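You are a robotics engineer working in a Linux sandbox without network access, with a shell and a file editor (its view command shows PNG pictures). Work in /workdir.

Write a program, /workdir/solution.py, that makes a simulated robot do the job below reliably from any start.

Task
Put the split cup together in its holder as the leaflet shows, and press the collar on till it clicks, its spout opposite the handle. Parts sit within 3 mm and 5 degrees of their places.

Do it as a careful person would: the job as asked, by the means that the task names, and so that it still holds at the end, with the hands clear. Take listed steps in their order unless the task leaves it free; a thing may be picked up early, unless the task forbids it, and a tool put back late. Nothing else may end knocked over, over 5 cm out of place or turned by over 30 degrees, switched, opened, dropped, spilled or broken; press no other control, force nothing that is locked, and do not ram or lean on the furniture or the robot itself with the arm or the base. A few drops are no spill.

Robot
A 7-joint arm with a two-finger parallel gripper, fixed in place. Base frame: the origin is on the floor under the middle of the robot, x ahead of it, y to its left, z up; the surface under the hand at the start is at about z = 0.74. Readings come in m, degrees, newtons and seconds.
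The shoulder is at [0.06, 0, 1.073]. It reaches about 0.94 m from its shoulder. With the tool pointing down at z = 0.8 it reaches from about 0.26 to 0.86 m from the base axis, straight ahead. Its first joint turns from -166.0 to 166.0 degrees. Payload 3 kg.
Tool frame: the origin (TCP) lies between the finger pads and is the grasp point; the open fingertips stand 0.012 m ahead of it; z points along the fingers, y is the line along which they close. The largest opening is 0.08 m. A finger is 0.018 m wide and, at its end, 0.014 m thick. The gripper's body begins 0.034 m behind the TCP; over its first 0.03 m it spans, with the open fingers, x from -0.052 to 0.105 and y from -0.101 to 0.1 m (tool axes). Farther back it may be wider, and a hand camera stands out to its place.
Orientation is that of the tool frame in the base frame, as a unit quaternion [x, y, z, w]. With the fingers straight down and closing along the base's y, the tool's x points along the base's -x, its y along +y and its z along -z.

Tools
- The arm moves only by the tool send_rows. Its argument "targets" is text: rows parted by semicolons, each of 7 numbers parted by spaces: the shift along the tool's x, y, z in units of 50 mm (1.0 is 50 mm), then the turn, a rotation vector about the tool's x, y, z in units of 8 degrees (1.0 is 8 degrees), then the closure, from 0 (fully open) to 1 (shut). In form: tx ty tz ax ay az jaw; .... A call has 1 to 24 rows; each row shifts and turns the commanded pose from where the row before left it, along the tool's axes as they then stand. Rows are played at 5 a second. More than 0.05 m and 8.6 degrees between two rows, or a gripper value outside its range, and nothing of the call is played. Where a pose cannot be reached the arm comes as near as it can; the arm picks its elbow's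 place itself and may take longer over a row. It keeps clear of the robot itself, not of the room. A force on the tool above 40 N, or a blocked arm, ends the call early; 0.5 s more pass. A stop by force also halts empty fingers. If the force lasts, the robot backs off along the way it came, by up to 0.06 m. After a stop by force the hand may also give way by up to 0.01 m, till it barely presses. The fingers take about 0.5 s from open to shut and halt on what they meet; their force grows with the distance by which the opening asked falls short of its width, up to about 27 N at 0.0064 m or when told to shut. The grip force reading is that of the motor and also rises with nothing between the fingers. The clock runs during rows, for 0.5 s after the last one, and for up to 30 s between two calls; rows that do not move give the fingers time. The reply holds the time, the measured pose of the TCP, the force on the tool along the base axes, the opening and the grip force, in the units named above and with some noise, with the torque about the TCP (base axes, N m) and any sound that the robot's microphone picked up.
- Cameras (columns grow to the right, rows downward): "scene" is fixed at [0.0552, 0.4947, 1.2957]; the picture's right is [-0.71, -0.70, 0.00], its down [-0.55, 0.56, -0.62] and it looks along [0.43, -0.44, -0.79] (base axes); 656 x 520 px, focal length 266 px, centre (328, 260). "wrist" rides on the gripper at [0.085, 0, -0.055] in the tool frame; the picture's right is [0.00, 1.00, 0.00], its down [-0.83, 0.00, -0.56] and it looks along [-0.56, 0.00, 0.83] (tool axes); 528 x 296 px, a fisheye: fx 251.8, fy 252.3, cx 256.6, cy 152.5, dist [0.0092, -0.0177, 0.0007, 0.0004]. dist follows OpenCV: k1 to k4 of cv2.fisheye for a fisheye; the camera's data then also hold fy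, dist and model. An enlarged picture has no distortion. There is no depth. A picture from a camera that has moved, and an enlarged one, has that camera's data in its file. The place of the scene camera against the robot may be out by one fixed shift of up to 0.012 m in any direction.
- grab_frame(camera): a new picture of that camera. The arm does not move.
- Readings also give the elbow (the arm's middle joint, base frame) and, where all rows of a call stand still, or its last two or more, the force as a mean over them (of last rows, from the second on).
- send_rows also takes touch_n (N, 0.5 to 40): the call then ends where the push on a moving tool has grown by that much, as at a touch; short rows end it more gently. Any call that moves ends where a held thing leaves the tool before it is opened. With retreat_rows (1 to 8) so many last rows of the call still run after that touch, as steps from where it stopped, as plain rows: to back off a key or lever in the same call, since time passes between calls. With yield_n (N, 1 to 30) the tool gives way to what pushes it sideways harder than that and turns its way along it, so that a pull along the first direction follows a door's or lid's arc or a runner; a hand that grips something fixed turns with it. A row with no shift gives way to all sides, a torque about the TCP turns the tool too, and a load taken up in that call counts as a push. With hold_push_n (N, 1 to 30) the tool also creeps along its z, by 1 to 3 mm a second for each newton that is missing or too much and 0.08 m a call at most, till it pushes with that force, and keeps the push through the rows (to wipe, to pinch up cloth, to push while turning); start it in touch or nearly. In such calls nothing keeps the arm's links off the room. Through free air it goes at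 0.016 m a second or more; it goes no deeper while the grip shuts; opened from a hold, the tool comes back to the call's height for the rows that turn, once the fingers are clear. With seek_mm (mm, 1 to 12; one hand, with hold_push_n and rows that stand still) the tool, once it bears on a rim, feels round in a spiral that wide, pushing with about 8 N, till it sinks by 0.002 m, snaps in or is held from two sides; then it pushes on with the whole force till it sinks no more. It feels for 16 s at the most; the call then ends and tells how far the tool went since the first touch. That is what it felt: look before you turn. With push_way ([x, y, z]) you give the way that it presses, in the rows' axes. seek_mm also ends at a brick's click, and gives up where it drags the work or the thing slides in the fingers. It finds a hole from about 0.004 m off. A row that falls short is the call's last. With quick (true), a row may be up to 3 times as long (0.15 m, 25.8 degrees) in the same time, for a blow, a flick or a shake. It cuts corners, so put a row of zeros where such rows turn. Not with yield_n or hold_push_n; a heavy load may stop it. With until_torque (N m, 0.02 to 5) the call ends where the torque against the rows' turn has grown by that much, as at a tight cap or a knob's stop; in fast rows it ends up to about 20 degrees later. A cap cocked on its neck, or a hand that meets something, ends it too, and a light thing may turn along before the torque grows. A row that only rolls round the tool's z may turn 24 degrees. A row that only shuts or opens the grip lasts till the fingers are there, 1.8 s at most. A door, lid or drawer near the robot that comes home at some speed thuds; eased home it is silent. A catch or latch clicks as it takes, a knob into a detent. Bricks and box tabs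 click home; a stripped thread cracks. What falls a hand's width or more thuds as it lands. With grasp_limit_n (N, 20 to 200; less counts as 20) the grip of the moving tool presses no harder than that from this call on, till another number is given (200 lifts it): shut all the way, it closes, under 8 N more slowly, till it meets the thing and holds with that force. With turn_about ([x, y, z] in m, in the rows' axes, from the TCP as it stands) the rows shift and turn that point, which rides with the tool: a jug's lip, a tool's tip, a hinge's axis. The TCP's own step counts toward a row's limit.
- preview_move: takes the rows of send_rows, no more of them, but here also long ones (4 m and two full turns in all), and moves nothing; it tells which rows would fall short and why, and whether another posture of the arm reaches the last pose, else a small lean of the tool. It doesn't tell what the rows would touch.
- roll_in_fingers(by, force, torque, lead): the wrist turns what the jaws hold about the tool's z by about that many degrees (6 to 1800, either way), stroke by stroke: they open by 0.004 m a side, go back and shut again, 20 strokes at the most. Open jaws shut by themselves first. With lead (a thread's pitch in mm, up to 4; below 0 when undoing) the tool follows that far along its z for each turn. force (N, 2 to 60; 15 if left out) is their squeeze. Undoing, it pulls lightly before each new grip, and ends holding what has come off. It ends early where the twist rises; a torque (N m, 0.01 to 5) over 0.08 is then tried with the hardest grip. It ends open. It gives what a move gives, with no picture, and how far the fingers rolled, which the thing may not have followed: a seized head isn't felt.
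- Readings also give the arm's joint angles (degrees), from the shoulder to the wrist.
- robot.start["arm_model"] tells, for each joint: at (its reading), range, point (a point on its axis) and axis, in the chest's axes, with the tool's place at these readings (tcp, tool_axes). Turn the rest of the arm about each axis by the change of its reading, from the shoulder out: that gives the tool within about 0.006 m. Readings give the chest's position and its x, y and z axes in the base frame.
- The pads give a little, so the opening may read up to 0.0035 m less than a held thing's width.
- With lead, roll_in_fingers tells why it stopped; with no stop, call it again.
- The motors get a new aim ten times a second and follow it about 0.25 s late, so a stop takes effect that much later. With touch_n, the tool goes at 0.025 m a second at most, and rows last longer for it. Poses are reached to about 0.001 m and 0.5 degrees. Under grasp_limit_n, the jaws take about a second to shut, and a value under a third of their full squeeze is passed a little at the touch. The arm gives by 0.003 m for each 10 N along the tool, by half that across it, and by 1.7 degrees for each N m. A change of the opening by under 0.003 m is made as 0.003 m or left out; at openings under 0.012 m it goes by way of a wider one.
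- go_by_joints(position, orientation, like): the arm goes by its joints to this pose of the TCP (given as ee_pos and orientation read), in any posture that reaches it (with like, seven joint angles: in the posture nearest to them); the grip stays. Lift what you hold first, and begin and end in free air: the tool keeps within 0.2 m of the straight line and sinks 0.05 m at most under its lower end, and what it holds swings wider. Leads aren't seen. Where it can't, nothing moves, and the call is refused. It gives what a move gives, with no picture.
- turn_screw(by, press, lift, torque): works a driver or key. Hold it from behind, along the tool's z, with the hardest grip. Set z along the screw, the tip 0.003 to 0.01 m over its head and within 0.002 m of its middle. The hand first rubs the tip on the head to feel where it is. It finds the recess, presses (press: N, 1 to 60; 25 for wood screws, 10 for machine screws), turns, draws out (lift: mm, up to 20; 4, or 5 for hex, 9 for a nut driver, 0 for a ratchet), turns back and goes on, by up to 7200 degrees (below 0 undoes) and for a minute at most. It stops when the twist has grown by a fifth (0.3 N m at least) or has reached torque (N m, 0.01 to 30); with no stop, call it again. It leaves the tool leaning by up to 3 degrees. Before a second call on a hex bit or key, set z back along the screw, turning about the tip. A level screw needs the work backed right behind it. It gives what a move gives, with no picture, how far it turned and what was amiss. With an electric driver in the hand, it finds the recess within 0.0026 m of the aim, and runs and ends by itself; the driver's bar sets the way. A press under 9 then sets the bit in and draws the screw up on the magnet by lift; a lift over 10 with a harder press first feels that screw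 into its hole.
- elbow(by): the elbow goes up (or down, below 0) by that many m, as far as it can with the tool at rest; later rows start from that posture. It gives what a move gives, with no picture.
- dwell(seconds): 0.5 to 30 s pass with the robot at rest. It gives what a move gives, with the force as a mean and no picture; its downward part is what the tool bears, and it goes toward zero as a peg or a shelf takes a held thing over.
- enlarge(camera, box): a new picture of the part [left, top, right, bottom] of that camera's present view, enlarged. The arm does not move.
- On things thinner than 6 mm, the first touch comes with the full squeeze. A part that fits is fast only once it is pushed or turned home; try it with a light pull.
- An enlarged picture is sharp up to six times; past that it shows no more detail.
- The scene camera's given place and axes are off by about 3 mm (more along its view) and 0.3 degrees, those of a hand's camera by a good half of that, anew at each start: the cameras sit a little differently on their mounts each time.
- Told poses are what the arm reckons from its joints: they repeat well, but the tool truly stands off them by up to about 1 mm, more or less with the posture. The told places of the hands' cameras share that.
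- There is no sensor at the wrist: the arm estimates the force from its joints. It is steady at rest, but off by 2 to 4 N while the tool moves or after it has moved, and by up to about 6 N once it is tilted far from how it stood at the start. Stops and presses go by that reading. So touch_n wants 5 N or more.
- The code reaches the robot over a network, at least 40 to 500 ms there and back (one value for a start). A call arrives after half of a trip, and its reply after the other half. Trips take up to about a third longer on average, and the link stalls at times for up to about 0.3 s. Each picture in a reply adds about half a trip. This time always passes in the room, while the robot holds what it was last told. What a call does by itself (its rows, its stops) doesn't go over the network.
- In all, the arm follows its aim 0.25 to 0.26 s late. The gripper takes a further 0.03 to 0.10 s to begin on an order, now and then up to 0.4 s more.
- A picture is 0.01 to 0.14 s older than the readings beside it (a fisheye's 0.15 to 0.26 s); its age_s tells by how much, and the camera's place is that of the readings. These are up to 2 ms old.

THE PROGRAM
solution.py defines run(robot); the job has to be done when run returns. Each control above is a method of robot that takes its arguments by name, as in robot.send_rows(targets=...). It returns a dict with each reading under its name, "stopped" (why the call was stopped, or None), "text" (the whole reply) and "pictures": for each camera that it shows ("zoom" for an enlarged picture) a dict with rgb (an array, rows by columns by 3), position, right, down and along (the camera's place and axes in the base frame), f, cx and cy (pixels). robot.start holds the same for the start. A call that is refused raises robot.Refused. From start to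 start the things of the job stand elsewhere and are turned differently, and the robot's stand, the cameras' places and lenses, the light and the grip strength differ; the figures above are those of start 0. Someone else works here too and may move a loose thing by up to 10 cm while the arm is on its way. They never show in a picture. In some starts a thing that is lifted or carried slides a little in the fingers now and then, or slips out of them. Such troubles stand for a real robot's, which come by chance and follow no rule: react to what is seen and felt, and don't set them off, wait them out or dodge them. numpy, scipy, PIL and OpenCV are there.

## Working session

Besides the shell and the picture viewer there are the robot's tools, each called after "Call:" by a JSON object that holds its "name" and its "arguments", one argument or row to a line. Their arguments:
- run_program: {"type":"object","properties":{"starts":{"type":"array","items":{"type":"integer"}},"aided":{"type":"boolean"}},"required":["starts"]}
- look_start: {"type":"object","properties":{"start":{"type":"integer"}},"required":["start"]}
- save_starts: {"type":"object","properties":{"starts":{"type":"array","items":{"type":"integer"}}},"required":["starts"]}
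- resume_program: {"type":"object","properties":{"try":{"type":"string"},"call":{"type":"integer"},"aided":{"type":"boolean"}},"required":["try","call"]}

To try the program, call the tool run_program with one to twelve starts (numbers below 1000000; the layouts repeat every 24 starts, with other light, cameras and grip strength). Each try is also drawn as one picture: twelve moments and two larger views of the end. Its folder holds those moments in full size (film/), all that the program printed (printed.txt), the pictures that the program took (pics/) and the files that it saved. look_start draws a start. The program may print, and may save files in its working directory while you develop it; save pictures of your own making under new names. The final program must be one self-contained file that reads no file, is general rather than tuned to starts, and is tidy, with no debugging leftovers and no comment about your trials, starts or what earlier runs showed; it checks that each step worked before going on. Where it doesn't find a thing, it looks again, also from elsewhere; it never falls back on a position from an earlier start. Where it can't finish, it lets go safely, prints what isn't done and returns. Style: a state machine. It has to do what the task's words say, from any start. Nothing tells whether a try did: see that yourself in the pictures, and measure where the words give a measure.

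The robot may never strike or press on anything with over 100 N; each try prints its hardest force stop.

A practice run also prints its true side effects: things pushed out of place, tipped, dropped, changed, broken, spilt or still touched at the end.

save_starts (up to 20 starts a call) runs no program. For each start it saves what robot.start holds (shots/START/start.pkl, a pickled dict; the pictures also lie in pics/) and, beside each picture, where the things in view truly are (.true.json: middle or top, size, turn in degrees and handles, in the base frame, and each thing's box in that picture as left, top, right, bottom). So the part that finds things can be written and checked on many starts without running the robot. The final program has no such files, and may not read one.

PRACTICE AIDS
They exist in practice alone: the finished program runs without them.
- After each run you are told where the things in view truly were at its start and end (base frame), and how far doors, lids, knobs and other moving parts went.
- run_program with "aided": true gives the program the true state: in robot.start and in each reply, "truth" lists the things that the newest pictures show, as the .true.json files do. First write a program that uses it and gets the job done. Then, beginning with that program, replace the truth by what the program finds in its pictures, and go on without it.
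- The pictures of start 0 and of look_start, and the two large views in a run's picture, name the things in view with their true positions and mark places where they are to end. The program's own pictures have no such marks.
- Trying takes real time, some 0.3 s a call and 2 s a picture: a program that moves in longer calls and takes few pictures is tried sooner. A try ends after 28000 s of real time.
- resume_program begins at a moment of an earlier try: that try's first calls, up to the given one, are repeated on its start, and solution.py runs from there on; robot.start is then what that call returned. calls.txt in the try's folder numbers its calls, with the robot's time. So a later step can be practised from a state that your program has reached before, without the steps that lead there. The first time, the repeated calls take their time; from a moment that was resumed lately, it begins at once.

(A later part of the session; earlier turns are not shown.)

```bash
cd /workdir; cat src/f_job.py
```

```text
# ---------------------------------------------------------------- choosing and measuring a hold

CARRY_GAP = 35 * MM
TOUCH_N = 10
LEAST_SUPPORT = 0.45
GRIP_ERRORS = [np.array([x, 0, 0]) * MM for x in (-7, -3, 3, 7)]
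SLIDES = [np.array([0, 0, z]) * MM for z in (2, 8, 14, 20, 26)]


def hand_boxes(opening):
    """Boxes around the fingers, their links, the gripper's body and the camera, by two corners in the tool's frame."""
    gap = opening / 2 / MM
    return np.array([((-10, -gap - 15, -99), (10, gap + 15, 12)), ((-10, -gap - 32, -99), (10, gap + 32, -12)),
                     ((-52, -101, -99), (35, 101, -34)), ((35, -25, -99), (105, 25, -34))]) * MM


def finger_room(opening):
    """Points that the fingertips take up, in the tool's frame."""
    gap = opening / 2 / MM
    return np.vstack(both_sides(box((-8, 0, 8), (gap + 2, gap + 8, gap + 13), (-8, 0, 8))))


def clearance(tool, opening, points):
    """How far the hand stays from points; below 0 it meets them."""
    local = place(inverse(tool), points)
    return min(np.maximum(low - local, local - high).max(1).min() for low, high in hand_boxes(opening))


def above_table(tool, opening):
    """How far the hand's lowest corner stays above the table."""
    return tool[2, 3] + (hand_boxes(opening) * tool[2, :3]).min(1).sum(1).min() - TABLE_Z


class Surroundings:
    """What lies around a stray part: points on known things, and views of the table, the first from high above."""

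    def __init__(self, obstacles, views, stray, cup):
        self.obstacles, self.views, self.middle, self.cup = obstacles, views, stray.middle, cup[:3, 3]
        self.free = np.maximum(views[0].likeness(BARE_WOOD), grown(views[0].draw(stray.rest.shape, stray.pose)[0], 3))

    def clutter(self, points):
        """How much of the table under some points isn't bare, the stray part aside."""
        pixels = self.views[0].project(points * (1, 1, 0) + TABLE_Z * UP)
        return 1 - (sample(self.free, pixels) * self.views[0].shows(pixels)).mean()

    def crowding(self, tool, opening):
        """How much of the fingers' place no view shows as free air, with bare table behind it."""
        points = place(tool, finger_room(opening))
        sights = [(view, view.project(points)) for view in self.views]
        seen = [sample(view.likeness(BARE_WOOD), pixels) * view.shows(pixels) for view, pixels in sights]
        return 1 - np.max(seen, 0).mean()

    def room(self, plan):
        """How far the hand stays from known things and from the table, at both ends of a plan."""
        tools, opening = (plan.take, shifted(plan.put, 3 * MM * UP)), plan.grip.opening
        return min(min(clearance(tool, opening, self.obstacles), above_table(tool, opening)) for tool in tools)

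    def hindrance(self, spot):
        """What speaks against a spot of the table for taking a part up there."""
        around = spot + [far * heading(way) for far in (0.02, 0.045, 0.06, 0.075) for way in range(0, 360, 15)]
        tall = self.obstacles[self.obstacles[:, 2] > BLOCK_Z + 0.015]
        too_far = max(0.03 - spare_reach(downward(spot, 0)), 0)
        too_near = max(0.4 - length((spot - SHOULDER)[:2]), 0)
        too_tight = max(0.115 - np.hypot(*(tall - spot).T[:2]).min(), 0)
        return self.clutter(around) + 30 * too_far + 5 * too_near + 10 * too_tight

    def bare_spot(self):
        """A spot near the cup where a part can be set down and taken anew."""
        spots = [self.cup + far * heading(way) - 0.05 * UP for far in (0.18, 0.23) for way in range(0, 360, 10)]
        return min(spots, key=self.hindrance)

    def leeway(self, tool, shift):
        """How far the shut hand stays from known things all along a shift."""
        return min(clearance(shifted(tool, shift * share), 0, self.obstacles) for share in (0, 0.25, 0.5, 1))

    def way_out(self, face, plans, tight_spots, failed):
        """For drawing a part, given by points on it, to where a plan has room: the shut hand's pose, and the shift."""
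        takes = {plan.take.round(4).tobytes(): plan for plan in plans if tilt_of(plan.take) < 25}.values()

        def hardship(plan, by):
            tool, opening = shifted(plan.take, by), plan.grip.opening
            return (strain(tool) + 10 * self.clutter(place(tool, finger_room(opening)))
                    + 400 * max(0.01 - clearance(tool, opening, self.obstacles), 0))

        def way_cost(by):
            end = self.middle + by
            blocked = np.maximum.accumulate([self.clutter(face + step) > 0.05 for step in np.linspace(0, by, 12)])
            shove = length(by) * blocked.mean()
            tightness = sum(max(0.1 - length(end - spot), 0) for spot in tight_spots)
            return (self.hindrance(end) + min((hardship(plan, by) for plan in takes), default=0) + 20 * tightness
                    + 0.5 * length(by) + 10 * shove + 100 * max(shove - 0.025, 0))

        def tool_cost(tool):
            return (max(strain(tool), strain(shifted(tool, shift))) + 400 * max(0.01 - self.leeway(tool, shift), 0)
                    + 40 * length(tool[:3, 3] - self.middle) + 60 * tool[2, 3] + tilt_of(tool) / 20
                    + 4 * self.clutter(place(tool, finger_room(0)))
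                    + sum(length(change_between(tool, bad)) < 25 for bad in failed))

        shifts = [far * heading(way) for way in range(0, 360, 10) for far in np.arange(0.02, 0.19, 0.02)]
        shift = min(shifts, key=way_cost)
        tools = [advanced(downward(tip, yaw) @ pose(rotation=turn(y=lean)), -FINGERTIP)
                 for tip in (self.middle + face[::4]) / 2 for yaw in range(0, 360, 20) for lean in (0, 12)]
        return min(tools, key=tool_cost), shift


# ---------------------------------------------------------------- the job

class Job:
    """The state machine. Each state is a method that does one step, checks it and returns the next state."""
    MOST_VISITS = 16
    LOOKOUTS = [(0, 0), (0, 0.17), (0, -0.17), (-0.15, 0), (0, 0.33), (0, -0.33)]
    # Azimuth, distance from the shoulder's axis, height and yaw: off the mast, over the shoulder and to the front.
    WAY_ROUND_MAST = [(130, 0.53, 1.1, 20), (150, 0.5, 1.2, 90), (170, 0.42, 1.28, 130), (175, 0.25, 1.32, 140),
                      (175, 0.08, 1.32, 130), (60, 0.15, 1.32, 80), (70, 0.45, 1.1, 70)]
    NUDGES = [(0, 0), (0, 0), (1, 0), (-1, 0), (0, 1), (0, -1), (0, 0), (2, 1), (-2, -1), (2, -1), (-2, 1), (0, 0)]

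    def __init__(self, robot):
        self.arm = Arm(robot)
        self.todo, self.done = parts_in_order(), []
        self.hints = itertools.cycle(self.places_to_look(robot.start))
        self.cup = self.around = self.sighting = self.plan = self.hold = None
        self.leaflet = []
        self.turn_to_next()

    def turn_to_next(self):
        """Forgets what concerned the last part."""
        self.home = False       # whether the part has been felt or heard to reach its seat
        self.too_far = False    # whether, from where it stands, the arm could only bring it there aslant
        self.visits, self.failed_grips, self.false_sightings, self.tight_spots = Counter(), [], [], []

    @property
    def part(self):
        return self.todo[0]

    @property
    def elusive(self):
        """Whether the handle or the collar had better be moved first, as the usual grips fail or don't reach."""
        return (len(self.failed_grips) > 2 or self.too_far) and not isinstance(self.part, Divider)

    def run(self):
        state = self.get_ready
        while state:
            self.visits[state] += 1
            try:
                state = state() if self.visits[state] <= self.MOST_VISITS else self.give_up()
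            except (Mishap, self.arm.robot.Refused):
                state = self.recover

    # -------- the cup

    @staticmethod
    def places_to_look(start):
        """Where the first pictures show the cup, then places all round the robot's front."""
        spots = [spot_cup(View(picture, white_of(picture))) for picture in start["pictures"].values()]
        ahead = azimuth(np.array(start["ee_pos"]))
        arc = [SHOULDER + 0.62 * heading(np.clip(ahead + by, -105, 105)) for by in (0, 35, -35, 70, -70)]
        return [spot for spot in spots if spot is not None] + arc

    def overlook(self, spot, beyond=0.0, left=0.0):
        """Takes the camera high above a spot of the table, or a little off it."""
        spot = spot + beyond * heading(azimuth(spot)) + left * heading(azimuth(spot) + 90)
        self.arm.travel(at_height(downward(spot - 0.14 * heading(azimuth(spot)), azimuth(spot)), TABLE_Z + 0.28))
        if abs(self.arm.joints[2]) > 75:
            self.arm.unwind(self.arm.tool)

    def overview(self, beyond, left):
        """A view of the table around the cup, without the leaflet and the parts printed on it."""
        self.overlook(self.cup[:3, 3], beyond, left)
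        return self.arm.look().without(self.leaflet, pose()) if self.leaflet else self.arm.look()

    def view_cup(self, yaw, back=0.0):
        """A close picture of the cup and of the place of its handle, looking along a yaw."""
        middle = self.cup[:3, 3]
        self.arm.travel(downward(middle + 0.085 * UP - 0.02 * heading(azimuth(middle)) - back * heading(yaw), yaw))
        solids = [*CUP_BODY, place(Handle.seat, np.vstack(HANDLE_SHAPE))] if back else CUP_BODY
        return self.arm.look(solids, self.cup, 0.022)

    def get_ready(self):
        """Frees the arm if it begins behind the mast of its stand."""
        def station(side, distance, z, yaw):
            return at_height(downward(SHOULDER + distance * heading(side), yaw), z)

        if abs(azimuth(self.arm.tool[:3, 3])) < 90 or self.arm.can_go(station(40, 0.45, 1.05, 40)):
            return self.survey
        for waypoint in self.WAY_ROUND_MAST:
            with suppress(Mishap):
                self.arm.go(station(*waypoint))
        return self.get_ready

    def survey(self):
        """Looks for the cup from above the next likely place, and for the leaflet behind it."""
        self.overlook(next(self.hints))
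        self.arm.unwind(self.arm.tool)
        spot = spot_cup(self.arm.look())
        if spot is None:
            return self.survey
        self.overlook(spot)
        self.arm.white = white_of(self.arm.picture())
        view = self.arm.look()
        spot = spot_cup(view)
        if spot is None:
            return self.survey
        self.cup, self.leaflet = pose(spot), spot_leaflet(view, spot)
        return self.gauge

    def gauge(self):
        """Measures the rim from three sides, which gives the cup's place and the camera's in the hand."""
        arm, views, turns, rims = self.arm, [], [], []
        for by in (0, -90, 90):
            views.append(self.view_cup(azimuth(self.cup[:3, 3]) + by))
            rim, support = fit_rim(views[-1], fit_rim(views[-1], self.cup, 14, 3)[0], 4, 3)
            if support < 0.6:
                return self.survey
            self.cup = at_height(pose(rim[:3, 3]), RIM_Z)
            turns.append(arm.tool[:3, :3])
            rims.append(rim[:3, 3] - RIM_Z * UP)
        unknowns = np.vstack([np.c_[np.eye(3)[:, :2], -rotation] for rotation in turns])
        x, y, *offset = np.linalg.lstsq(unknowns, np.concatenate(rims), rcond=None)[0]
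        if length(unknowns @ [x, y, *offset] - np.concatenate(rims)) > 3 * MM:
            return self.survey
        arm.mount = arm.mount + offset
        for view, rotation in zip(views, turns):
            view.origin = view.origin + rotation @ offset
        self.cup = pose((x, y, RIM_Z), turn(z=spot_slot(views, (x, y, RIM_Z))))
        return self.inspect

    def remeasure_cup(self, view):
        """The cup has a little play in its holder. Keeps what is known of it where it doesn't show well."""
        rim, support = fit_rim(view, self.cup, 2, 0.3)
        if support > 0.7:
            self.cup = pose((*rim[:2, 3], RIM_Z), self.cup[:3, :3])

    def view_slot(self):
        """A close picture from the side of the handle's slot, on which the cup's yaw is measured anew as well."""
        view = self.view_cup(bearing(-self.cup[:3, 0]), back=0.025)
        if self.hold is not None:
            view = view.without(self.part.shape, self.arm.tool @ self.hold)
        if Collar().seating(view, self.cup) == MISSING:
            self.remeasure_cup(view)
            bare = Handle().seating(view, self.cup) == MISSING
            slot = view if bare else view.without(HANDLE_SHAPE, self.cup @ Handle.seat)
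            turned, support = fit_slot(slot, self.cup, 5)
            self.cup = turned if support > 0.65 else self.cup
        return view

    def inspect(self):
        """Looks into the cup and turns to the first part that isn't in its seat."""
        view = self.view_slot()
        while self.todo:
            seating = self.part.seating(view, self.cup, self.home)
            if seating == MISSING:
                self.home = False
                return self.find
            if seating == ENTERED:
                if isinstance(self.part, Collar):
                    return self.press
                return self.search if self.visits[self.push_home] % 3 == 2 else self.push_home
            self.done.append(self.todo.pop(0))
            self.turn_to_next()
        return self.finish

    # -------- taking a part

    def apart(self, view):
        """A view without the one other part that has the colour of the handle or of the collar."""
        if isinstance(self.part, Collar):
            return view.without(HANDLE_SHAPE, self.cup @ Handle.seat)
        collar = Collar().sight(view) if isinstance(self.part, Handle) else None
        return view.without(COLLAR_SHAPE, collar.pose) if collar and collar.score > 0.6 else view

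    def sight_part(self, view, expected=None):
        return self.part.sight(self.apart(view).without(CUP_BODY, self.cup), expected)

    def find(self):
        """Looks for the part from high above, from one place after another."""
        if self.part.astray or self.elusive:
            return self.search
        for beyond, left in self.LOOKOUTS:
            view = self.overview(beyond, left)
            for false in self.false_sightings[:-1]:
                view = view.without(false.rest.shape, false.pose)
            self.sighting = self.sight_part(view)
            if self.sighting and self.sighting.score > 0.4:
                return self.approach
        self.false_sightings = []
        return self.search

    def obstacles(self):
        """Points on what stands in the hand's way: the cup, its holder, the parts fitted so far and the leaflet."""
        side = np.linspace(-68, 68, 15)
        holder = [(x, y, -50) for x in side for y in side if np.hypot(x, y) > 53]
        fitted = [place(part.seat, part.marks()) for part in self.done]
        cup = np.vstack([*CUP_RIM, *SLOT_BLOCK, np.array(holder) * MM, *fitted])
        return np.vstack([place(self.cup, cup), *self.leaflet])

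    def drawbacks(self, plan):
        """What speaks against a plan, want of room aside."""
< truncated lines 300-425 >
...ht(tool, max(self.carry_height(), tool[2, 3] + 0.03)))
        self.arm.go(shifted(tool, 0.03 * UP), step=0.01, touch=TOUCH_N)
        self.arm.go(shifted(tool, -1 * MM * UP), step=0.002, touch=TOUCH_N, pressing=True)
        self.let_go()

    def put_back(self):
        """Sets a part that is badly held down where it stood, to take it anew."""
        self.put_down(self.plan.stand)
        return self.find

    # -------- a part that has gone astray

    def at_cup(self, point):
        """Whether a point lies in or over the cup."""
        return length((point - self.cup[:3, 3])[:2]) < 53 * MM

    def stray_spots(self, view):
        """Where the part's colour shows, other than on parts that stand as they should; in the cup first."""
        part, view, middle = self.part, self.apart(view), self.cup[:3, 3]
        for other in self.done:
            view = view.without(other.shape, self.cup @ other.seat) if other.name == part.name else view
        in_cup = view.share(part.colour, view.draw(CUP_BODY, self.cup)[0] * ~view.hidden) > 0.03
        view = view.without(CUP_BODY, self.cup)
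        tidy = part.sight(view) if isinstance(part, Divider) else None
        if tidy and tidy.score > 0.75:
            view = view.without(part.shape, tidy.pose)
        spots = [view.on_level(pixel, BLOCK_Z) for pixel in patches(view, part.colour, part.least_stray_area, 0.15)]
        return [middle - 0.01 * UP] * in_cup + sorted(spots, key=lambda spot: length(spot - middle))

    def study(self, spot):
        """Close views of a spot from three sides, without the cup where it stands in the way."""
        views, frame, middle = [], [box((-65, 65), (-65, 65), (-20, 30))], self.cup[:3, 3]
        for yaw in azimuth(spot) + np.array([-90, 0, 100]):
            self.arm.travel(downward((*(spot - 0.02 * heading(yaw))[:2], RIM_Z + 0.1), yaw))
            view = self.apart(self.arm.look(frame, pose(spot)))
            behind_cup = (spot - middle)[:2] @ (view.origin - middle)[:2] < 0
            views.append(view.without(CUP_BODY, self.cup) if behind_cup else view)
        return views

    def sight_in_cup(self, views, spot):
        """The best sighting of a divider that has fallen into the cup, where a reflection may wash out its colour."""
        part, likely = self.part, self.part.fallen_into(self.cup)
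        plain = part.sight_anyhow(views, spot, likely)
        if plain.score > 0.6:
            return plain
        pale = part.sight_anyhow([view.with_pale(part.colour, CUP_BODY, self.cup) for view in views], spot, likely)
        return max(plain, pale, key=lambda sighting: sighting.score)

    def loose_parts(self, overview):
        """Points on the parts that wait for their turn."""
        overview = overview.without(CUP_BODY, self.cup)
        views, points = {self.part.colour: overview.without(self.part.shape, self.sighting.pose)}, []
        for other in reversed(self.todo[1:]):
            view = views.get(other.colour, overview)
            found = other.sight(view)
            if found and found.score > 0.45:
                points.append(place(found.upright, other.marks()))
                views[other.colour] = view.without(other.shape, found.pose)
        return points

    def search(self):
        """Looks for a part that doesn't stand as it was laid out."""
        self.visits[self.push_home], studied = 0, []
        for beyond, left in self.LOOKOUTS[:4]:
            overview = self.overview(beyond, left)
            for spot in self.stray_spots(overview):
                if length(spot - self.cup[:3, 3]) > 0.4 or any(length(spot - other) < 0.035 for other in studied):
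                    continue
                studied.append(spot)
                views, in_cup = self.study(spot), self.at_cup(spot) and isinstance(self.part, Divider)
                self.sighting = self.sight_in_cup(views, spot) if in_cup else self.part.sight_anyhow(views, spot)
                if self.sighting.score < (0.47 if in_cup else 0.55):
                    continue
                self.part.astray = self.sighting.rest is not self.part.rest or self.elusive
                if self.part.astray:
                    obstacles = np.vstack([self.obstacles(), *self.loose_parts(overview)])
                    self.around = Surroundings(obstacles, [overview, *views], self.sighting, self.cup)
                    return self.size_up
                if not isinstance(self.part, Divider):
                    return self.approach
        self.part.astray, self.too_far, self.failed_grips = False, False, []
        return self.find

    def size_up(self):
        """Chooses how to get at a stray part."""
        part, around = self.part, self.around

        def cost(plan):
            return (self.drawbacks(plan) + tilt_of(plan.take) / 20 + 10 * around.crowding(plan.take, plan.grip.opening)
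                    + 1500 * max(-2 * MM - around.room(plan), 0))

        plans = part.rescues(self.sighting.pose, self.cup, around.bare_spot())
        plans = sorted((plan for plan in plans if tilt_of(plan.take) < 70), key=cost)
        if not plans:
            return self.search
        self.plan = next(filter(self.reachable, plans[:20]), plans[0])
        by_its_faces = self.plan.grip.width < 0.01
        hemmed_in = around.room(self.plan) < -3.5 * MM or len(self.failed_grips) > (2 if by_its_faces else 0)
        return self.drag if hemmed_in and not self.at_cup(self.sighting.middle) else self.salvage

    def drag(self):
        """Presses on a part that lies propped or hemmed in, and draws it out onto bare table."""
        arm, face = self.arm, place(self.sighting.pose, self.part.marks())
        plans = self.part.rescues(self.sighting.pose, self.cup, self.around.bare_spot())
        tool, shift = self.around.way_out(face, plans, self.tight_spots, self.failed_grips)
        standing = next((other for other in self.todo if isinstance(other, Divider) and not other.astray), None)
        barred = self.around.leeway(tool, shift) < -3 * MM or self.visits[self.drag] > 4
        if standing and self.sighting.middle[2] < BLOCK_Z + 0.01 and (barred or standing.name == self.part.name):
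            # A divider from the block goes first if it is of the same step, or if nothing else makes room for the hand.
            self.todo.insert(0, self.todo.pop(self.todo.index(standing)))
            self.turn_to_next()
            return self.find
        arm.opening, top = 0, face[:, 2].max()
        arm.travel(at_height(tool, RIM_Z + 0.08))
        if not arm.go(at_height(tool, top + 0.025), step=0.005, touch=TOUCH_N):
            arm.go(at_height(tool, TABLE_Z + FINGERTIP), step=0.003, touch=7, pressing=True)
        if TABLE_Z + above_table(arm.tool, 0) > top + 4 * MM:
            # The hand bears on something else, which must not be drawn away.
            self.failed_grips.append(tool)
        else:
            arm.draw_along(shift, push=7)
            self.tight_spots.append(self.sighting.middle)
            self.failed_grips = []
        arm.rise(HOVER_Z)
        return self.search

    def salvage(self):
        """Grips a stray part as it lies, with the fingertips just off what it lies on."""
        arm, tool = self.arm, self.plan.tool
        arm.opening = self.plan.grip.opening
        arm.travel(at_height(advanced(tool, -0.04), RIM_Z + 0.1))
        if arm.go(advanced(tool, -0.04), step=0.01, touch=TOUCH_N):
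            return self.back_off
        arm.go(advanced(tool, 4 * MM), step=0.0022, touch=7, pressing=True)
        arm.go(advanced(arm.tool, -0.5 * MM))
        shortfall = (tool[:3, 3] - arm.tool[:3, 3]) @ tool[:3, 2]
        if shortfall > (7 if self.failed_grips else 4.5) * MM or not self.close_on_part():
            return self.back_off
        arm.go(advanced(arm.aim, -0.03), step=0.006)
        return self.set_down

    def set_down(self):
        """Lays a stray part where the plan has it go."""
        self.put_down(self.plan.goal)
        self.failed_grips, self.too_far = [], False
        flat_on_cup = self.plan.goal[2, 3] > RIM_Z - 0.01 and self.plan.grip.width > 0.05
        return self.scoop if flat_on_cup else self.search

    def scoop(self):
        """Takes the divider by the edge that juts out over the cup, stands it on the rim and grips it squarely."""
        arm, part, flat = self.arm, self.part, self.plan.goal
        raised = part.raised(flat)
        plans = self.plans(raised, [replace(part.grips[1], opening=40 * MM)])
        plans = list(filter(self.reachable, plans)) or plans
        self.plan = plans[(self.visits[self.scoop] - 1) % len(plans)]
        edge = part.height * UP
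        under = shifted(self.plan.tool, place(flat, edge) - place(raised, edge) + 16 * MM * raised[:3, 1])
        arm.opening = self.plan.grip.opening
        arm.rise(RIM_Z + 0.07)
        arm.go(advanced(under, -0.07))
        if arm.go(under, step=0.004, touch=TOUCH_N):
            return self.back_off
        arm.set_opening(30 * MM)
        self.hold, arm.opening = inverse(self.plan.grip.pose), 0
        with suppress(Mishap):
            arm.go(self.plan.tool, step=0.003, pressing=True)
        return self.stand_up if self.holding() else self.back_off

    def stand_up(self):
        """Stands the divider on the cup's rim and grips it anew, so that it sits squarely in the fingers."""
        arm, raised = self.arm, self.plan.stand
        outward = heading(bearing(raised[:3, 2]))
        upright = pose(self.cup[:3, 3] + 43 * MM * outward, turn(z=bearing(raised[:3, 0])))
        arm.go(shifted(upright @ self.plan.grip.pose, 0.025 * UP), step=0.006)
        arm.lift_elbow()
        arm.go(shifted(arm.aim, -0.04 * UP), step=0.003, touch=6, pressing=True)
        self.plan = Plan(upright, self.part.grips[0], self.plan.goal)
        arm.set_opening(self.plan.grip.opening)
        arm.go(self.plan.tool, step=0.004, touch=TOUCH_N)
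        return self.pinch

    # -------- fitting it

    def entry(self):
        """The tool's pose at which the held part just enters, the point that does, and how far to go on."""
        part, jams = self.part, self.visits[self.insert] - 1
        nudge = np.array(self.NUDGES[jams % len(self.NUDGES)] if jams > 0 else (0, 0)) * 0.7 * MM
        entry = self.cup @ shifted(part.seat, np.r_[nudge, part.travel])
        upright, mouth, depth = entry @ inverse(self.hold), place(entry, part.mouth), part.deepest(self.hold)
        if spare_reach(advanced(upright, depth)) < 0.004:
            depth = min(depth, part.least_depth + 5 * MM)
        return within_reach(upright, mouth, depth), mouth, depth

    def align(self):
        """Carries the part over its seat and measures both once more."""
        arm, part = self.arm, self.part
        arm.rise(self.carry_height())
        if self.visits[self.insert] % 3 == 2:
            self.view_slot()
        above = self.entry()[0]
        arm.go(advanced(above, -CARRY_GAP - (RIM_Z - (above @ self.hold)[2, 3])))
        shows = self.measure_slide() or (self.holding() and self.measure_elsewhere())
        if not self.holding():
            return self.recover
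        if not shows:
            self.failed_grips.append(self.plan.take)
            return self.put_back
        self.remeasure_cup(arm.look(CUP_RIM, self.cup).without(part.shape, arm.tool @ self.hold))
        return self.insert

    def insert(self):
        """Leads the part in, and lets go only once it has sunk far enough to stay. After six jams it is taken anew."""
        arm, part = self.arm, self.part
        tool, mouth, depth = self.entry()
        arm.go(advanced(tool, -CARRY_GAP))
        for attempt in range(5):
            if attempt:
                arm.go(advanced(tool, -6 * MM))
            if arm.go(advanced(tool, -2.5 * MM), step=0.004, touch=TOUCH_N):
                break
            miss = (place(arm.tool @ self.hold, part.mouth) - mouth) @ tool[:3, :2]
            if length(miss) < part.play:
                break
        arm.go(advanced(tool, depth), step=0.003, touch=TOUCH_N, pressing=True)
        sunk = (place(arm.tool @ self.hold, part.mouth) - mouth) @ tool[:3, 2]
        if sunk < part.least_depth:
            arm.go(advanced(tool, -0.02), step=0.01)
            return self.align if self.visits[self.insert] % 6 else self.put_back
        self.home = isinstance(part, Handle) and sunk > part.travel - 1.5 * MM
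        self.let_go()
        return self.inspect

    def push_home(self):
        """Pushes a part that stands proud down with shut fingers."""
        arm, seat = self.arm, self.cup @ self.part.seat
        top = place(seat, self.part.height * UP)
        tool = within_reach(downward(top + FINGERTIP * UP, bearing(-seat[:3, 0])), top)
        arm.opening = 0
        arm.travel(shifted(tool, 0.065 * UP))
        arm.go(shifted(tool, -8 * MM * UP), step=0.004, touch=12, pressing=True)
        self.home = arm.tool[2, 3] < tool[2, 3] + 2 * MM
        arm.rise(RIM_Z + 0.08)
        return self.inspect

    def press(self):
        """Presses on the collar's ledge, with one finger on either side, a little harder each time till it clicks."""
        arm, ledge = self.arm, place(self.cup @ Collar.seat, 11.5 * MM * UP)
        yaw = azimuth(ledge) + 45 * ((self.visits[self.press] - 1) % 4)
        tool = within_reach(downward(ledge + FINGERTIP * UP, yaw), ledge)
        arm.opening = 71 * MM
        arm.travel(shifted(tool, 0.05 * UP))
        arm.go(shifted(tool, 0.02 * UP))
        arm.go(shifted(tool, -8 * MM * UP), step=0.003, touch=6, pressing=True)
        for stroke in (7, 2, 2, 2, 2):
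            if "snap" not in arm.heard:
                arm.go(shifted(arm.aim, -stroke * MM * UP), step=0.002, pressing=True)
        self.home = "snap" in arm.heard
        arm.rise(RIM_Z + 0.08)
        return self.inspect

    # -------- ends and mishaps

    def recover(self):
        """After a blocked move or a slip: backs off, and finds out how things stand."""
        self.arm.get_clear(RIM_Z + 0.08)
        if self.hold is not None and self.holding():
            if np.allclose(self.plan.goal, self.cup @ self.part.seat, atol=0.02):
                return self.align
            self.failed_grips.append(self.plan.take)
            return self.put_back
        self.hold = None
        return self.survey if self.cup is None else self.inspect

    def finish(self):
        """Takes the hand clear of the finished cup."""
        self.arm.rise(RIM_Z + 0.15)
        print("Done: the dividers and the handle are in their seats, and the collar has clicked.")

    def give_up(self):
        """Sets down what is held, takes the hand clear and tells what is left."""
        with suppress(Mishap, self.arm.robot.Refused):
            if self.hold is not None:
                self.put_back()
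        with suppress(Mishap, self.arm.robot.Refused):
            self.arm.rise(RIM_Z + 0.15)
        print("Not done:", ", ".join(part.name for part in self.todo))


def run(robot):
    Job(robot).run()
```

```bash
cd /workdir; cat src/a_geometry.py src/b_view.py
```

```text
"""Put the split cup together: five dividers, the handle, and the collar pressed on till it clicks.

Parts are found by fitting their outlines to pictures of the wrist camera. A state machine (Job)
takes each part through finding, grasping, checking the hold, fitting and checking the result.
Lengths are in metres and angles in degrees; part drawings are written in millimetres.
"""
import copy
import itertools
from collections import Counter
from contextlib import suppress
from dataclasses import dataclass, replace

import cv2
import numpy as np
from scipy.ndimage import map_coordinates
from scipy.spatial.transform import Rotation
from scipy.stats import siegelslopes

MM = 0.001
UP = np.array([0.0, 0.0, 1.0])


# ---------------------------------------------------------------- poses (4 x 4 matrices)

def pose(position=(0, 0, 0), rotation=np.eye(3)):
    matrix = np.eye(4)
    matrix[:3, :3], matrix[:3, 3] = rotation, position
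    return matrix


def turn(x=0.0, y=0.0, z=0.0):
    """The rotation matrix of a rotation vector."""
    return Rotation.from_rotvec([x, y, z], degrees=True).as_matrix()


def rotation_vector(rotation):
    return Rotation.from_matrix(rotation).as_rotvec(degrees=True)


def inverse(frame):
    return np.linalg.inv(frame)


def place(frame, points):
    """Points given in a frame, in the frame's parent."""
    return np.asarray(points) @ frame[:3, :3].T + frame[:3, 3]


def shifted(frame, by):
    return pose(frame[:3, 3] + by, frame[:3, :3])


def spun(frame, yaw):
    """A frame turned about its own z."""
    return frame @ pose(rotation=turn(z=yaw))


def turned_about(frame, rotation, pivot):
    return pose(pivot + rotation @ (frame[:3, 3] - pivot), rotation @ frame[:3, :3])


def moved(frame, change):
    """A frame shifted (mm) and turned along and about its own axes."""
    return frame @ pose(change[:3] * MM, turn(*change[3:]))


def change_between(before, after):
    """The shift (mm) and turn that take one frame to another, along and about the first one's axes."""
    step = inverse(before) @ after
    return np.r_[step[:3, 3] / MM, rotation_vector(step[:3, :3])]


def heading(yaw):
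    """The level unit vector of a yaw."""
    return np.array([np.cos(np.radians(yaw)), np.sin(np.radians(yaw)), 0.0])


def bearing(vector):
    """The yaw of a vector."""
    return float(np.degrees(np.arctan2(vector[1], vector[0])))


def wrap(angle, middle=0.0, period=360.0):
    return (angle - middle + period / 2) % period - period / 2 + middle


def length(vector):
    return float(np.linalg.norm(vector))


def angle_between(a, b):
    return float(np.degrees(np.arctan2(length(np.cross(a, b)), np.dot(a, b))))


# ---------------------------------------------------------------- shapes (lists of convex solids)

def box(xs, ys, zs, bevel=0.0):
    """The corners of a box, its edges cut back by a bevel."""
    corners = np.array(list(itertools.product(xs, ys, zs)), float)
    if bevel:
        inward = np.sign(corners.mean(0) - corners) * bevel
        corners = np.vstack([corners + inward * keep for keep in 1 - np.eye(3)])
    return corners * MM


def ring(radii, zs, first=0.0, last=360.0, step=7.5):
    """A ring, or an arc of one, as a row of wedges."""
    angles = np.radians(np.linspace(first, last, round((last - first) / step) + 1))
    return [np.array([(r * np.cos(a), r * np.sin(a), z) for a in pair for r in radii for z in zs]) * MM
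            for pair in zip(angles, angles[1:])]


def both_sides(solid):
    return [solid, solid * (1, -1, 1)]


def prism(outline, zs):
    return np.array([(x, y, z) for x, y in outline for z in zs]) * MM


def divider_shape(size):
    """A plate whose two lower corners are cut off."""
    half = size / 2
    return [np.vstack([box((-half, half), (-1.5, 1.5), (3, 58)), box((3 - half, half - 3), (-1.5, 1.5), (0,))])]


# A part's frame lies in the middle of its foot; x runs the way that the cup's x does when it is fitted.
HANDLE_SHAPE = [box((-23, -19.5), (-8, 8), (0, 32), 0.45), box((-20.5, -10.5), (-3.9, 3.9), (2, 32), 0.4),
                box((-12, 22.5), (-6.8, 6.8), (21.3, 32), 1.15), box((13, 22.5), (-6.8, 6.8), (0.3, 30), 1.15)]
COLLAR_SHAPE = (ring((53.75, 56.75), (0, 23.7), -157.5, 157.5) + ring((53.75, 56.75), (0, 11.5), 157.5, 202.5)
                + ring((46, 55), (7.9, 11.5)) + [box((55, 64), (-11.4, 11.4), (0, 11.5), 0.5)]
                + both_sides(prism([(-50.3, 21.2), (-51.7, 23.6), (-71, 8.2), (-72.4, 10.6)], (8, 23.7)))
                + [prism([(-50.3, 21.2), (-50.3, -21.2), (-71.9, 9), (-71.9, -9)], (9, 11.5))])

# The cup's frame lies in the middle of its rim, x toward the handle's slot.
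CUP_BODY = [np.vstack(ring((53,), (-50, 0)))]
CUP_RIM = [np.vstack(pair) for pair in zip(ring((50, 52.2), (0,), step=5), ring((53.15,), (-1,), step=5))]
SLOT_BLOCK = [box((52, 61), (-11.5, 11.5), (-44.5, -8.5))]
SLOT_FACES = (both_sides(box((53.5, 61), (8.55, 11.5), (-8.5,))) + both_sides(box((58.25, 61), (4.55, 8.55), (-8.5,)))
              + both_sides(box((61,), (4.55, 11.5), (-44.5, -8.5))) + [box((61,), (-11.5, 11.5), (-44.5, -41.5))])

# The leaflet's frame lies in its foot, x along it and z up the sheet; it is drawn wider, as its ends may be hidden.
LEAFLET_SHAPE = [box((x, x + 20), (0,), range(30, 310, 20)) for x in range(-320, 320, 20)]


def finger_shape(opening):
    """Both fingers, in the tool's frame."""
    gap = opening / 2 / MM
    link = np.array([(x, gap + y, z) for x in (-10, 10) for y, z in ((8, -8), (15, -8), (17, -34), (32, -34))])
    return both_sides(box((-9, 9), (gap, gap + 14), (-9, 10))) + both_sides(link * MM)


# ---------------------------------------------------------------- pictures

# Colours as (hue, its tolerance, least saturation, most saturation), with the white put right.
PURPLE, RED = (275, 45, 0.22, 2), (12, 12, 0.62, 2)
YELLOW, TEAL = (50, 14, 0.58, 2), (172, 28, 0.18, 2)
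BROWN, GREY = (24, 6, 0.35, 0.65), (0, 360, -1, 0.16)
BARE_WOOD = (38, 6.5, 0.2, 0.5)


class View:
    """A picture and its camera, with the colour cast (white) taken out."""

    def __init__(self, picture, white, origin=None):
        self.rgb = cv2.GaussianBlur((picture["rgb"] / white).astype(np.float32), (0, 0), 0.7)
        self.hsv = cv2.cvtColor(self.rgb / 255, cv2.COLOR_RGB2HSV)
        self.size = self.rgb.shape[:2]
        self.hidden = np.zeros(self.size, bool)
        self.origin = np.asarray(picture["position"] if origin is None else origin, float)
        self.axes = np.array([picture["right"], picture["down"], picture["along"]], float)
        self.focal = np.array([picture["f"], picture.get("fy", picture["f"])], float)
        self.centre = np.array([picture["cx"], picture["cy"]], float) - 0.5
        self.fisheye = picture["dist"] if picture.get("model") == "fisheye" else None
        self.maps = {}

    def likeness(self, colour):
        """How much each pixel has this colour, from 0 to 1."""
        if colour not in self.maps:
            hue, tolerance, least, most = colour
            h, s, v = np.moveaxis(self.hsv, -1, 0)
            margins = [(tolerance - abs(wrap(h - hue))) / 4, (s - least) / 0.08, (most - s) / 0.08, (v - 0.07) / 0.04]
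            self.maps[colour] = np.clip(np.min(margins, 0) + 0.5, 0, 1)
        return self.maps[colour]

    def radius(self, angle):
        """How far from the centre, in focal lengths, a ray at this angle to the axis falls."""
        if self.fisheye is None:
            return np.tan(np.minimum(angle, 1.5))
        return angle * np.polyval([*self.fisheye[::-1], 1.0], angle ** 2)

    def project(self, points):
        local = (np.asarray(points) - self.origin) @ self.axes.T
        aside = np.linalg.norm(local[..., :2], axis=-1, keepdims=True) + 1e-12
        angle = np.minimum(np.arctan2(aside, local[..., 2:]), 1.6)
        return self.centre + self.focal * self.radius(angle) * local[..., :2] / aside

    def on_level(self, pixel, z):
        """The point at height z that a pixel shows, or None if it looks past that level."""
        aside = (np.asarray(pixel, float) - self.centre) / self.focal + 1e-9
        angles = np.linspace(0, 1.45, 600)
        angle = np.interp(length(aside), self.radius(angles), angles)
        ray = np.r_[np.sin(angle) * aside / length(aside), np.cos(angle)] @ self.axes
        return self.origin + ray * (z - self.origin[2]) / ray[2] if ray[2] < -0.2 else None

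    def scale(self, point):
        """Pixels to the metre at a point."""
        return self.focal[0] / length(point - self.origin)

    def shows(self, pixels):
        within = ((pixels >= 2) & (pixels <= np.array(self.size[::-1]) - 3)).all(-1)
        return within & (sample(self.hidden.view(np.uint8), pixels) < 0.5)

    def draw(self, solids, frame):
        """The mask that solids cover, and the hull of each as (corner numbers, pixels)."""
        mask, hulls = np.zeros(self.size, np.uint8), []
        pixels = self.project(place(frame, np.vstack(solids))).astype(np.float32)
        for corners in np.split(pixels, np.cumsum([len(solid) for solid in solids])[:-1]):
            order = cv2.convexHull(corners, returnPoints=False)[:, 0]
            cv2.fillConvexPoly(mask, np.rint(corners[order] * 16).astype(np.int32), 1, shift=4)
            hulls.append((order, corners[order]))
        return mask, hulls

    def without(self, solids, frame):
        """The same view with what these solids cover left out of all measuring."""
        view = copy.copy(self)
        view.hidden = self.hidden | (grown(self.draw(solids, frame)[0], 4) > 0)
        return view

    def with_pale(self, colour, solids, frame):
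        """The same view in which, on these solids, a colour also counts where a reflection washes it out."""
        hue, tolerance, least, most = colour
        pale = self.likeness((hue, tolerance - 3, min(least, 0.27), most)) * self.draw(solids, frame)[0]
        view = copy.copy(self)
        view.maps = {**self.maps, colour: np.maximum(self.likeness(colour), pale)}
        return view

    def share(self, colour, mask):
        """How much of a mask has this colour."""
        return float(self.likeness(colour)[mask > 0].mean()) if mask.any() else 0.0

    def outline(self, solids, frame):
        """Points on the visible outline of solids, in their own frame, and its outward normals."""
        mask, hulls = self.draw(solids, frame)
        ends = np.vstack([np.stack([solid[order], solid[np.roll(order, -1)]], 1)
                          for solid, (order, _) in zip(solids, hulls)])
        runs = np.vstack([np.roll(corners, -1, 0) - corners for _, corners in hulls])
        spans = np.linalg.norm(runs, axis=1) + 1e-9
        counts = np.clip(np.rint(spans / 3), 0, 60).astype(int)
        edge = np.repeat(np.arange(len(counts)), counts)
        share = (np.arange(len(edge)) - np.repeat(np.cumsum(counts) - counts, counts) + 0.5) / counts[edge]
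        points = ends[edge, 0] + share[:, None] * (ends[edge, 1] - ends[edge, 0])
        normals = (runs[:, ::-1] * (1, -1) / spans[:, None])[edge]
        pixels = self.project(place(frame, points))
        keep = self.shows(pixels) & (sample(mask, pixels + 2.2 * normals) < 0.3)
        return points[keep], normals[keep]

    def edges(self, pixels, normals, colour, reach):
        """Where along each normal the thing ends, and how clearly. With no colour: where it gets darker."""
        steps = np.arange(-reach - 3, reach + 4)
        line = pixels[:, None] + steps[:, None] * normals[:, None]
        rgb = sample(self.rgb, line)
        slope = np.linalg.norm(rgb[:, 2:] - rgb[:, :-2], axis=-1)
        if colour is None:
            level = np.log(rgb.sum(-1) + 30)
            drop = (level[:, 2:-4] - level[:, 4:-2]) * 6
        else:
            level = sample(self.likeness(colour), line)
            drop = np.maximum(level[:, :-6], level[:, 1:-5]) - np.minimum(level[:, 5:-1], level[:, 6:])
        peak = (slope[:, 2:-2] >= slope[:, 1:-3]) & (slope[:, 2:-2] >= slope[:, 3:-1])
        clear = np.clip(drop, 0, 1) * peak * slope[:, 2:-2] / (slope[:, 2:-2] + 12) * self.shows(line[:, 3:-3])
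        best = np.argmax(clear * np.exp(-0.5 * (steps[3:-3] / reach) ** 2), 1)
        rows = np.arange(len(best))
        before, at, after = (slope[rows, best + k] for k in (1, 2, 3))
        between = np.clip((after - before) / (2 * np.maximum(2 * at - before - after, 1e-6)), -0.5, 0.5)
        return steps[3:-3][best] + between, clear[rows, best]


def sample(image, pixels):
    """Values of a picture at pixels given as (..., 2), between the pixels' centres too."""
    if image.ndim == 3:
        return np.stack([sample(image[..., channel], pixels) for channel in range(3)], -1)
    return map_coordinates(image, [pixels[..., 1], pixels[..., 0]], np.float32, order=1, mode="nearest")


def grown(mask, by):
    return cv2.dilate(mask, cv2.getStructuringElement(cv2.MORPH_ELLIPSE, (2 * by + 1, 2 * by + 1)))


def white_of(picture):
    """The colour cast of a picture, from its bright and nearly grey pixels."""
    rgb = cv2.blur(picture["rgb"].astype(np.float32), (5, 5)).reshape(-1, 3)
    rgb = rgb[(rgb.min(1) > 80) & (rgb.max(1) < 250)]
    white = np.ones(3)
    for limit in (0.26, 0.18, 0.12):
        even = rgb / white
        pale = rgb[even.min(1) > (1 - limit) * even.max(1)]
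        if len(pale) > 200:
            white = np.median(pale / pale.mean(1, keepdims=True), 0)
    return white


# ---------------------------------------------------------------- fitting shapes to pictures

def fit(views, solids, colour, guess, spread, reach=4.0):
    """Moves a guessed pose till the solids' outline lies on edges of the pictures.

    The spread tells how far the guess may be off along (mm) and about its own axes, the reach how
    far (mm) to look for edges at first. Gives the pose and the share of the outline that was found.
    """
    change, spread, support = np.zeros(6), np.asarray(spread, float), 0.0
    for stage in (1, 1, 0.6, 0.35, 0.2, 0):
        frame, marks = moved(guess, change), []
        for view in views:
            points, normals = view.outline(solids, frame)
            pixels = view.project(place(frame, points))
            span = int(np.clip(reach * MM * stage * view.scale(frame[:3, 3]), 3, 40))
            offsets, clear = view.edges(pixels, normals, colour, span)
            # A long straight edge counts for little more than a short one.
            shares = 1 / ((normals @ normals.T > 0.97).sum(1) + 8)
            marks.append((view, points, normals, (pixels * normals).sum(1) + offsets, clear, shares, 0 * shares + span))
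        targets, clear, shares, spans = (np.concatenate([mark[k] for mark in marks]) for k in (3, 4, 5, 6))
        if len(targets) < 12:
            return guess, 0.0

        def misses(trial):
            return targets - np.concatenate([(view.project(place(moved(guess, trial), points)) * normals).sum(1)
                                             for view, points, normals, *_ in marks])

        miss = misses(change)
        slopes = np.stack([(miss - misses(change + 0.05 * axis)) / 0.05 for axis in np.eye(6)], 1)
        step = np.zeros(6)
        for softness in (1, 0.6, 0.35, 0.35):
            weights = 25 * shares * clear / (1 + ((miss - slopes @ step) / (softness * spans)) ** 2) ** 2
            weighted = slopes.T * weights
            step = np.linalg.solve(weighted @ slopes + np.diag(spread ** -2), weighted @ miss - change / spread ** 2)
        change += step
        support = float(np.average((clear > 0.15) & (abs(miss - slopes @ step) < 1.5), weights=shares))
    return moved(guess, change), support


def best_fit(view, solids, colour, guesses, spread, reach=3.0):
    """The best of the fits that begin at several guesses."""
    return max((fit([view], solids, colour, guess, spread, reach) for guess in guesses), key=lambda trial: trial[1])


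def stencil(view, solids, frame):
    """Weights that add up to 1 over the solids and to -1 over a band around them."""
    mask = view.draw(solids, frame)[0]
    band = grown(mask, int(np.clip(3 * MM * view.scale(frame[:3, 3]), 2, 12))) - mask
    mask, band = mask * ~view.hidden, band * ~view.hidden
    return (mask / max(mask.sum(), 1) - band / max(band.sum(), 1)).astype(np.float32)


def agreement(view, solids, colour, frame):
    """1 where the colour fills the solids' outline and no more, 0 where it has nothing to do with it."""
    return float((stencil(view, solids, frame) * view.likeness(colour)).sum())
```

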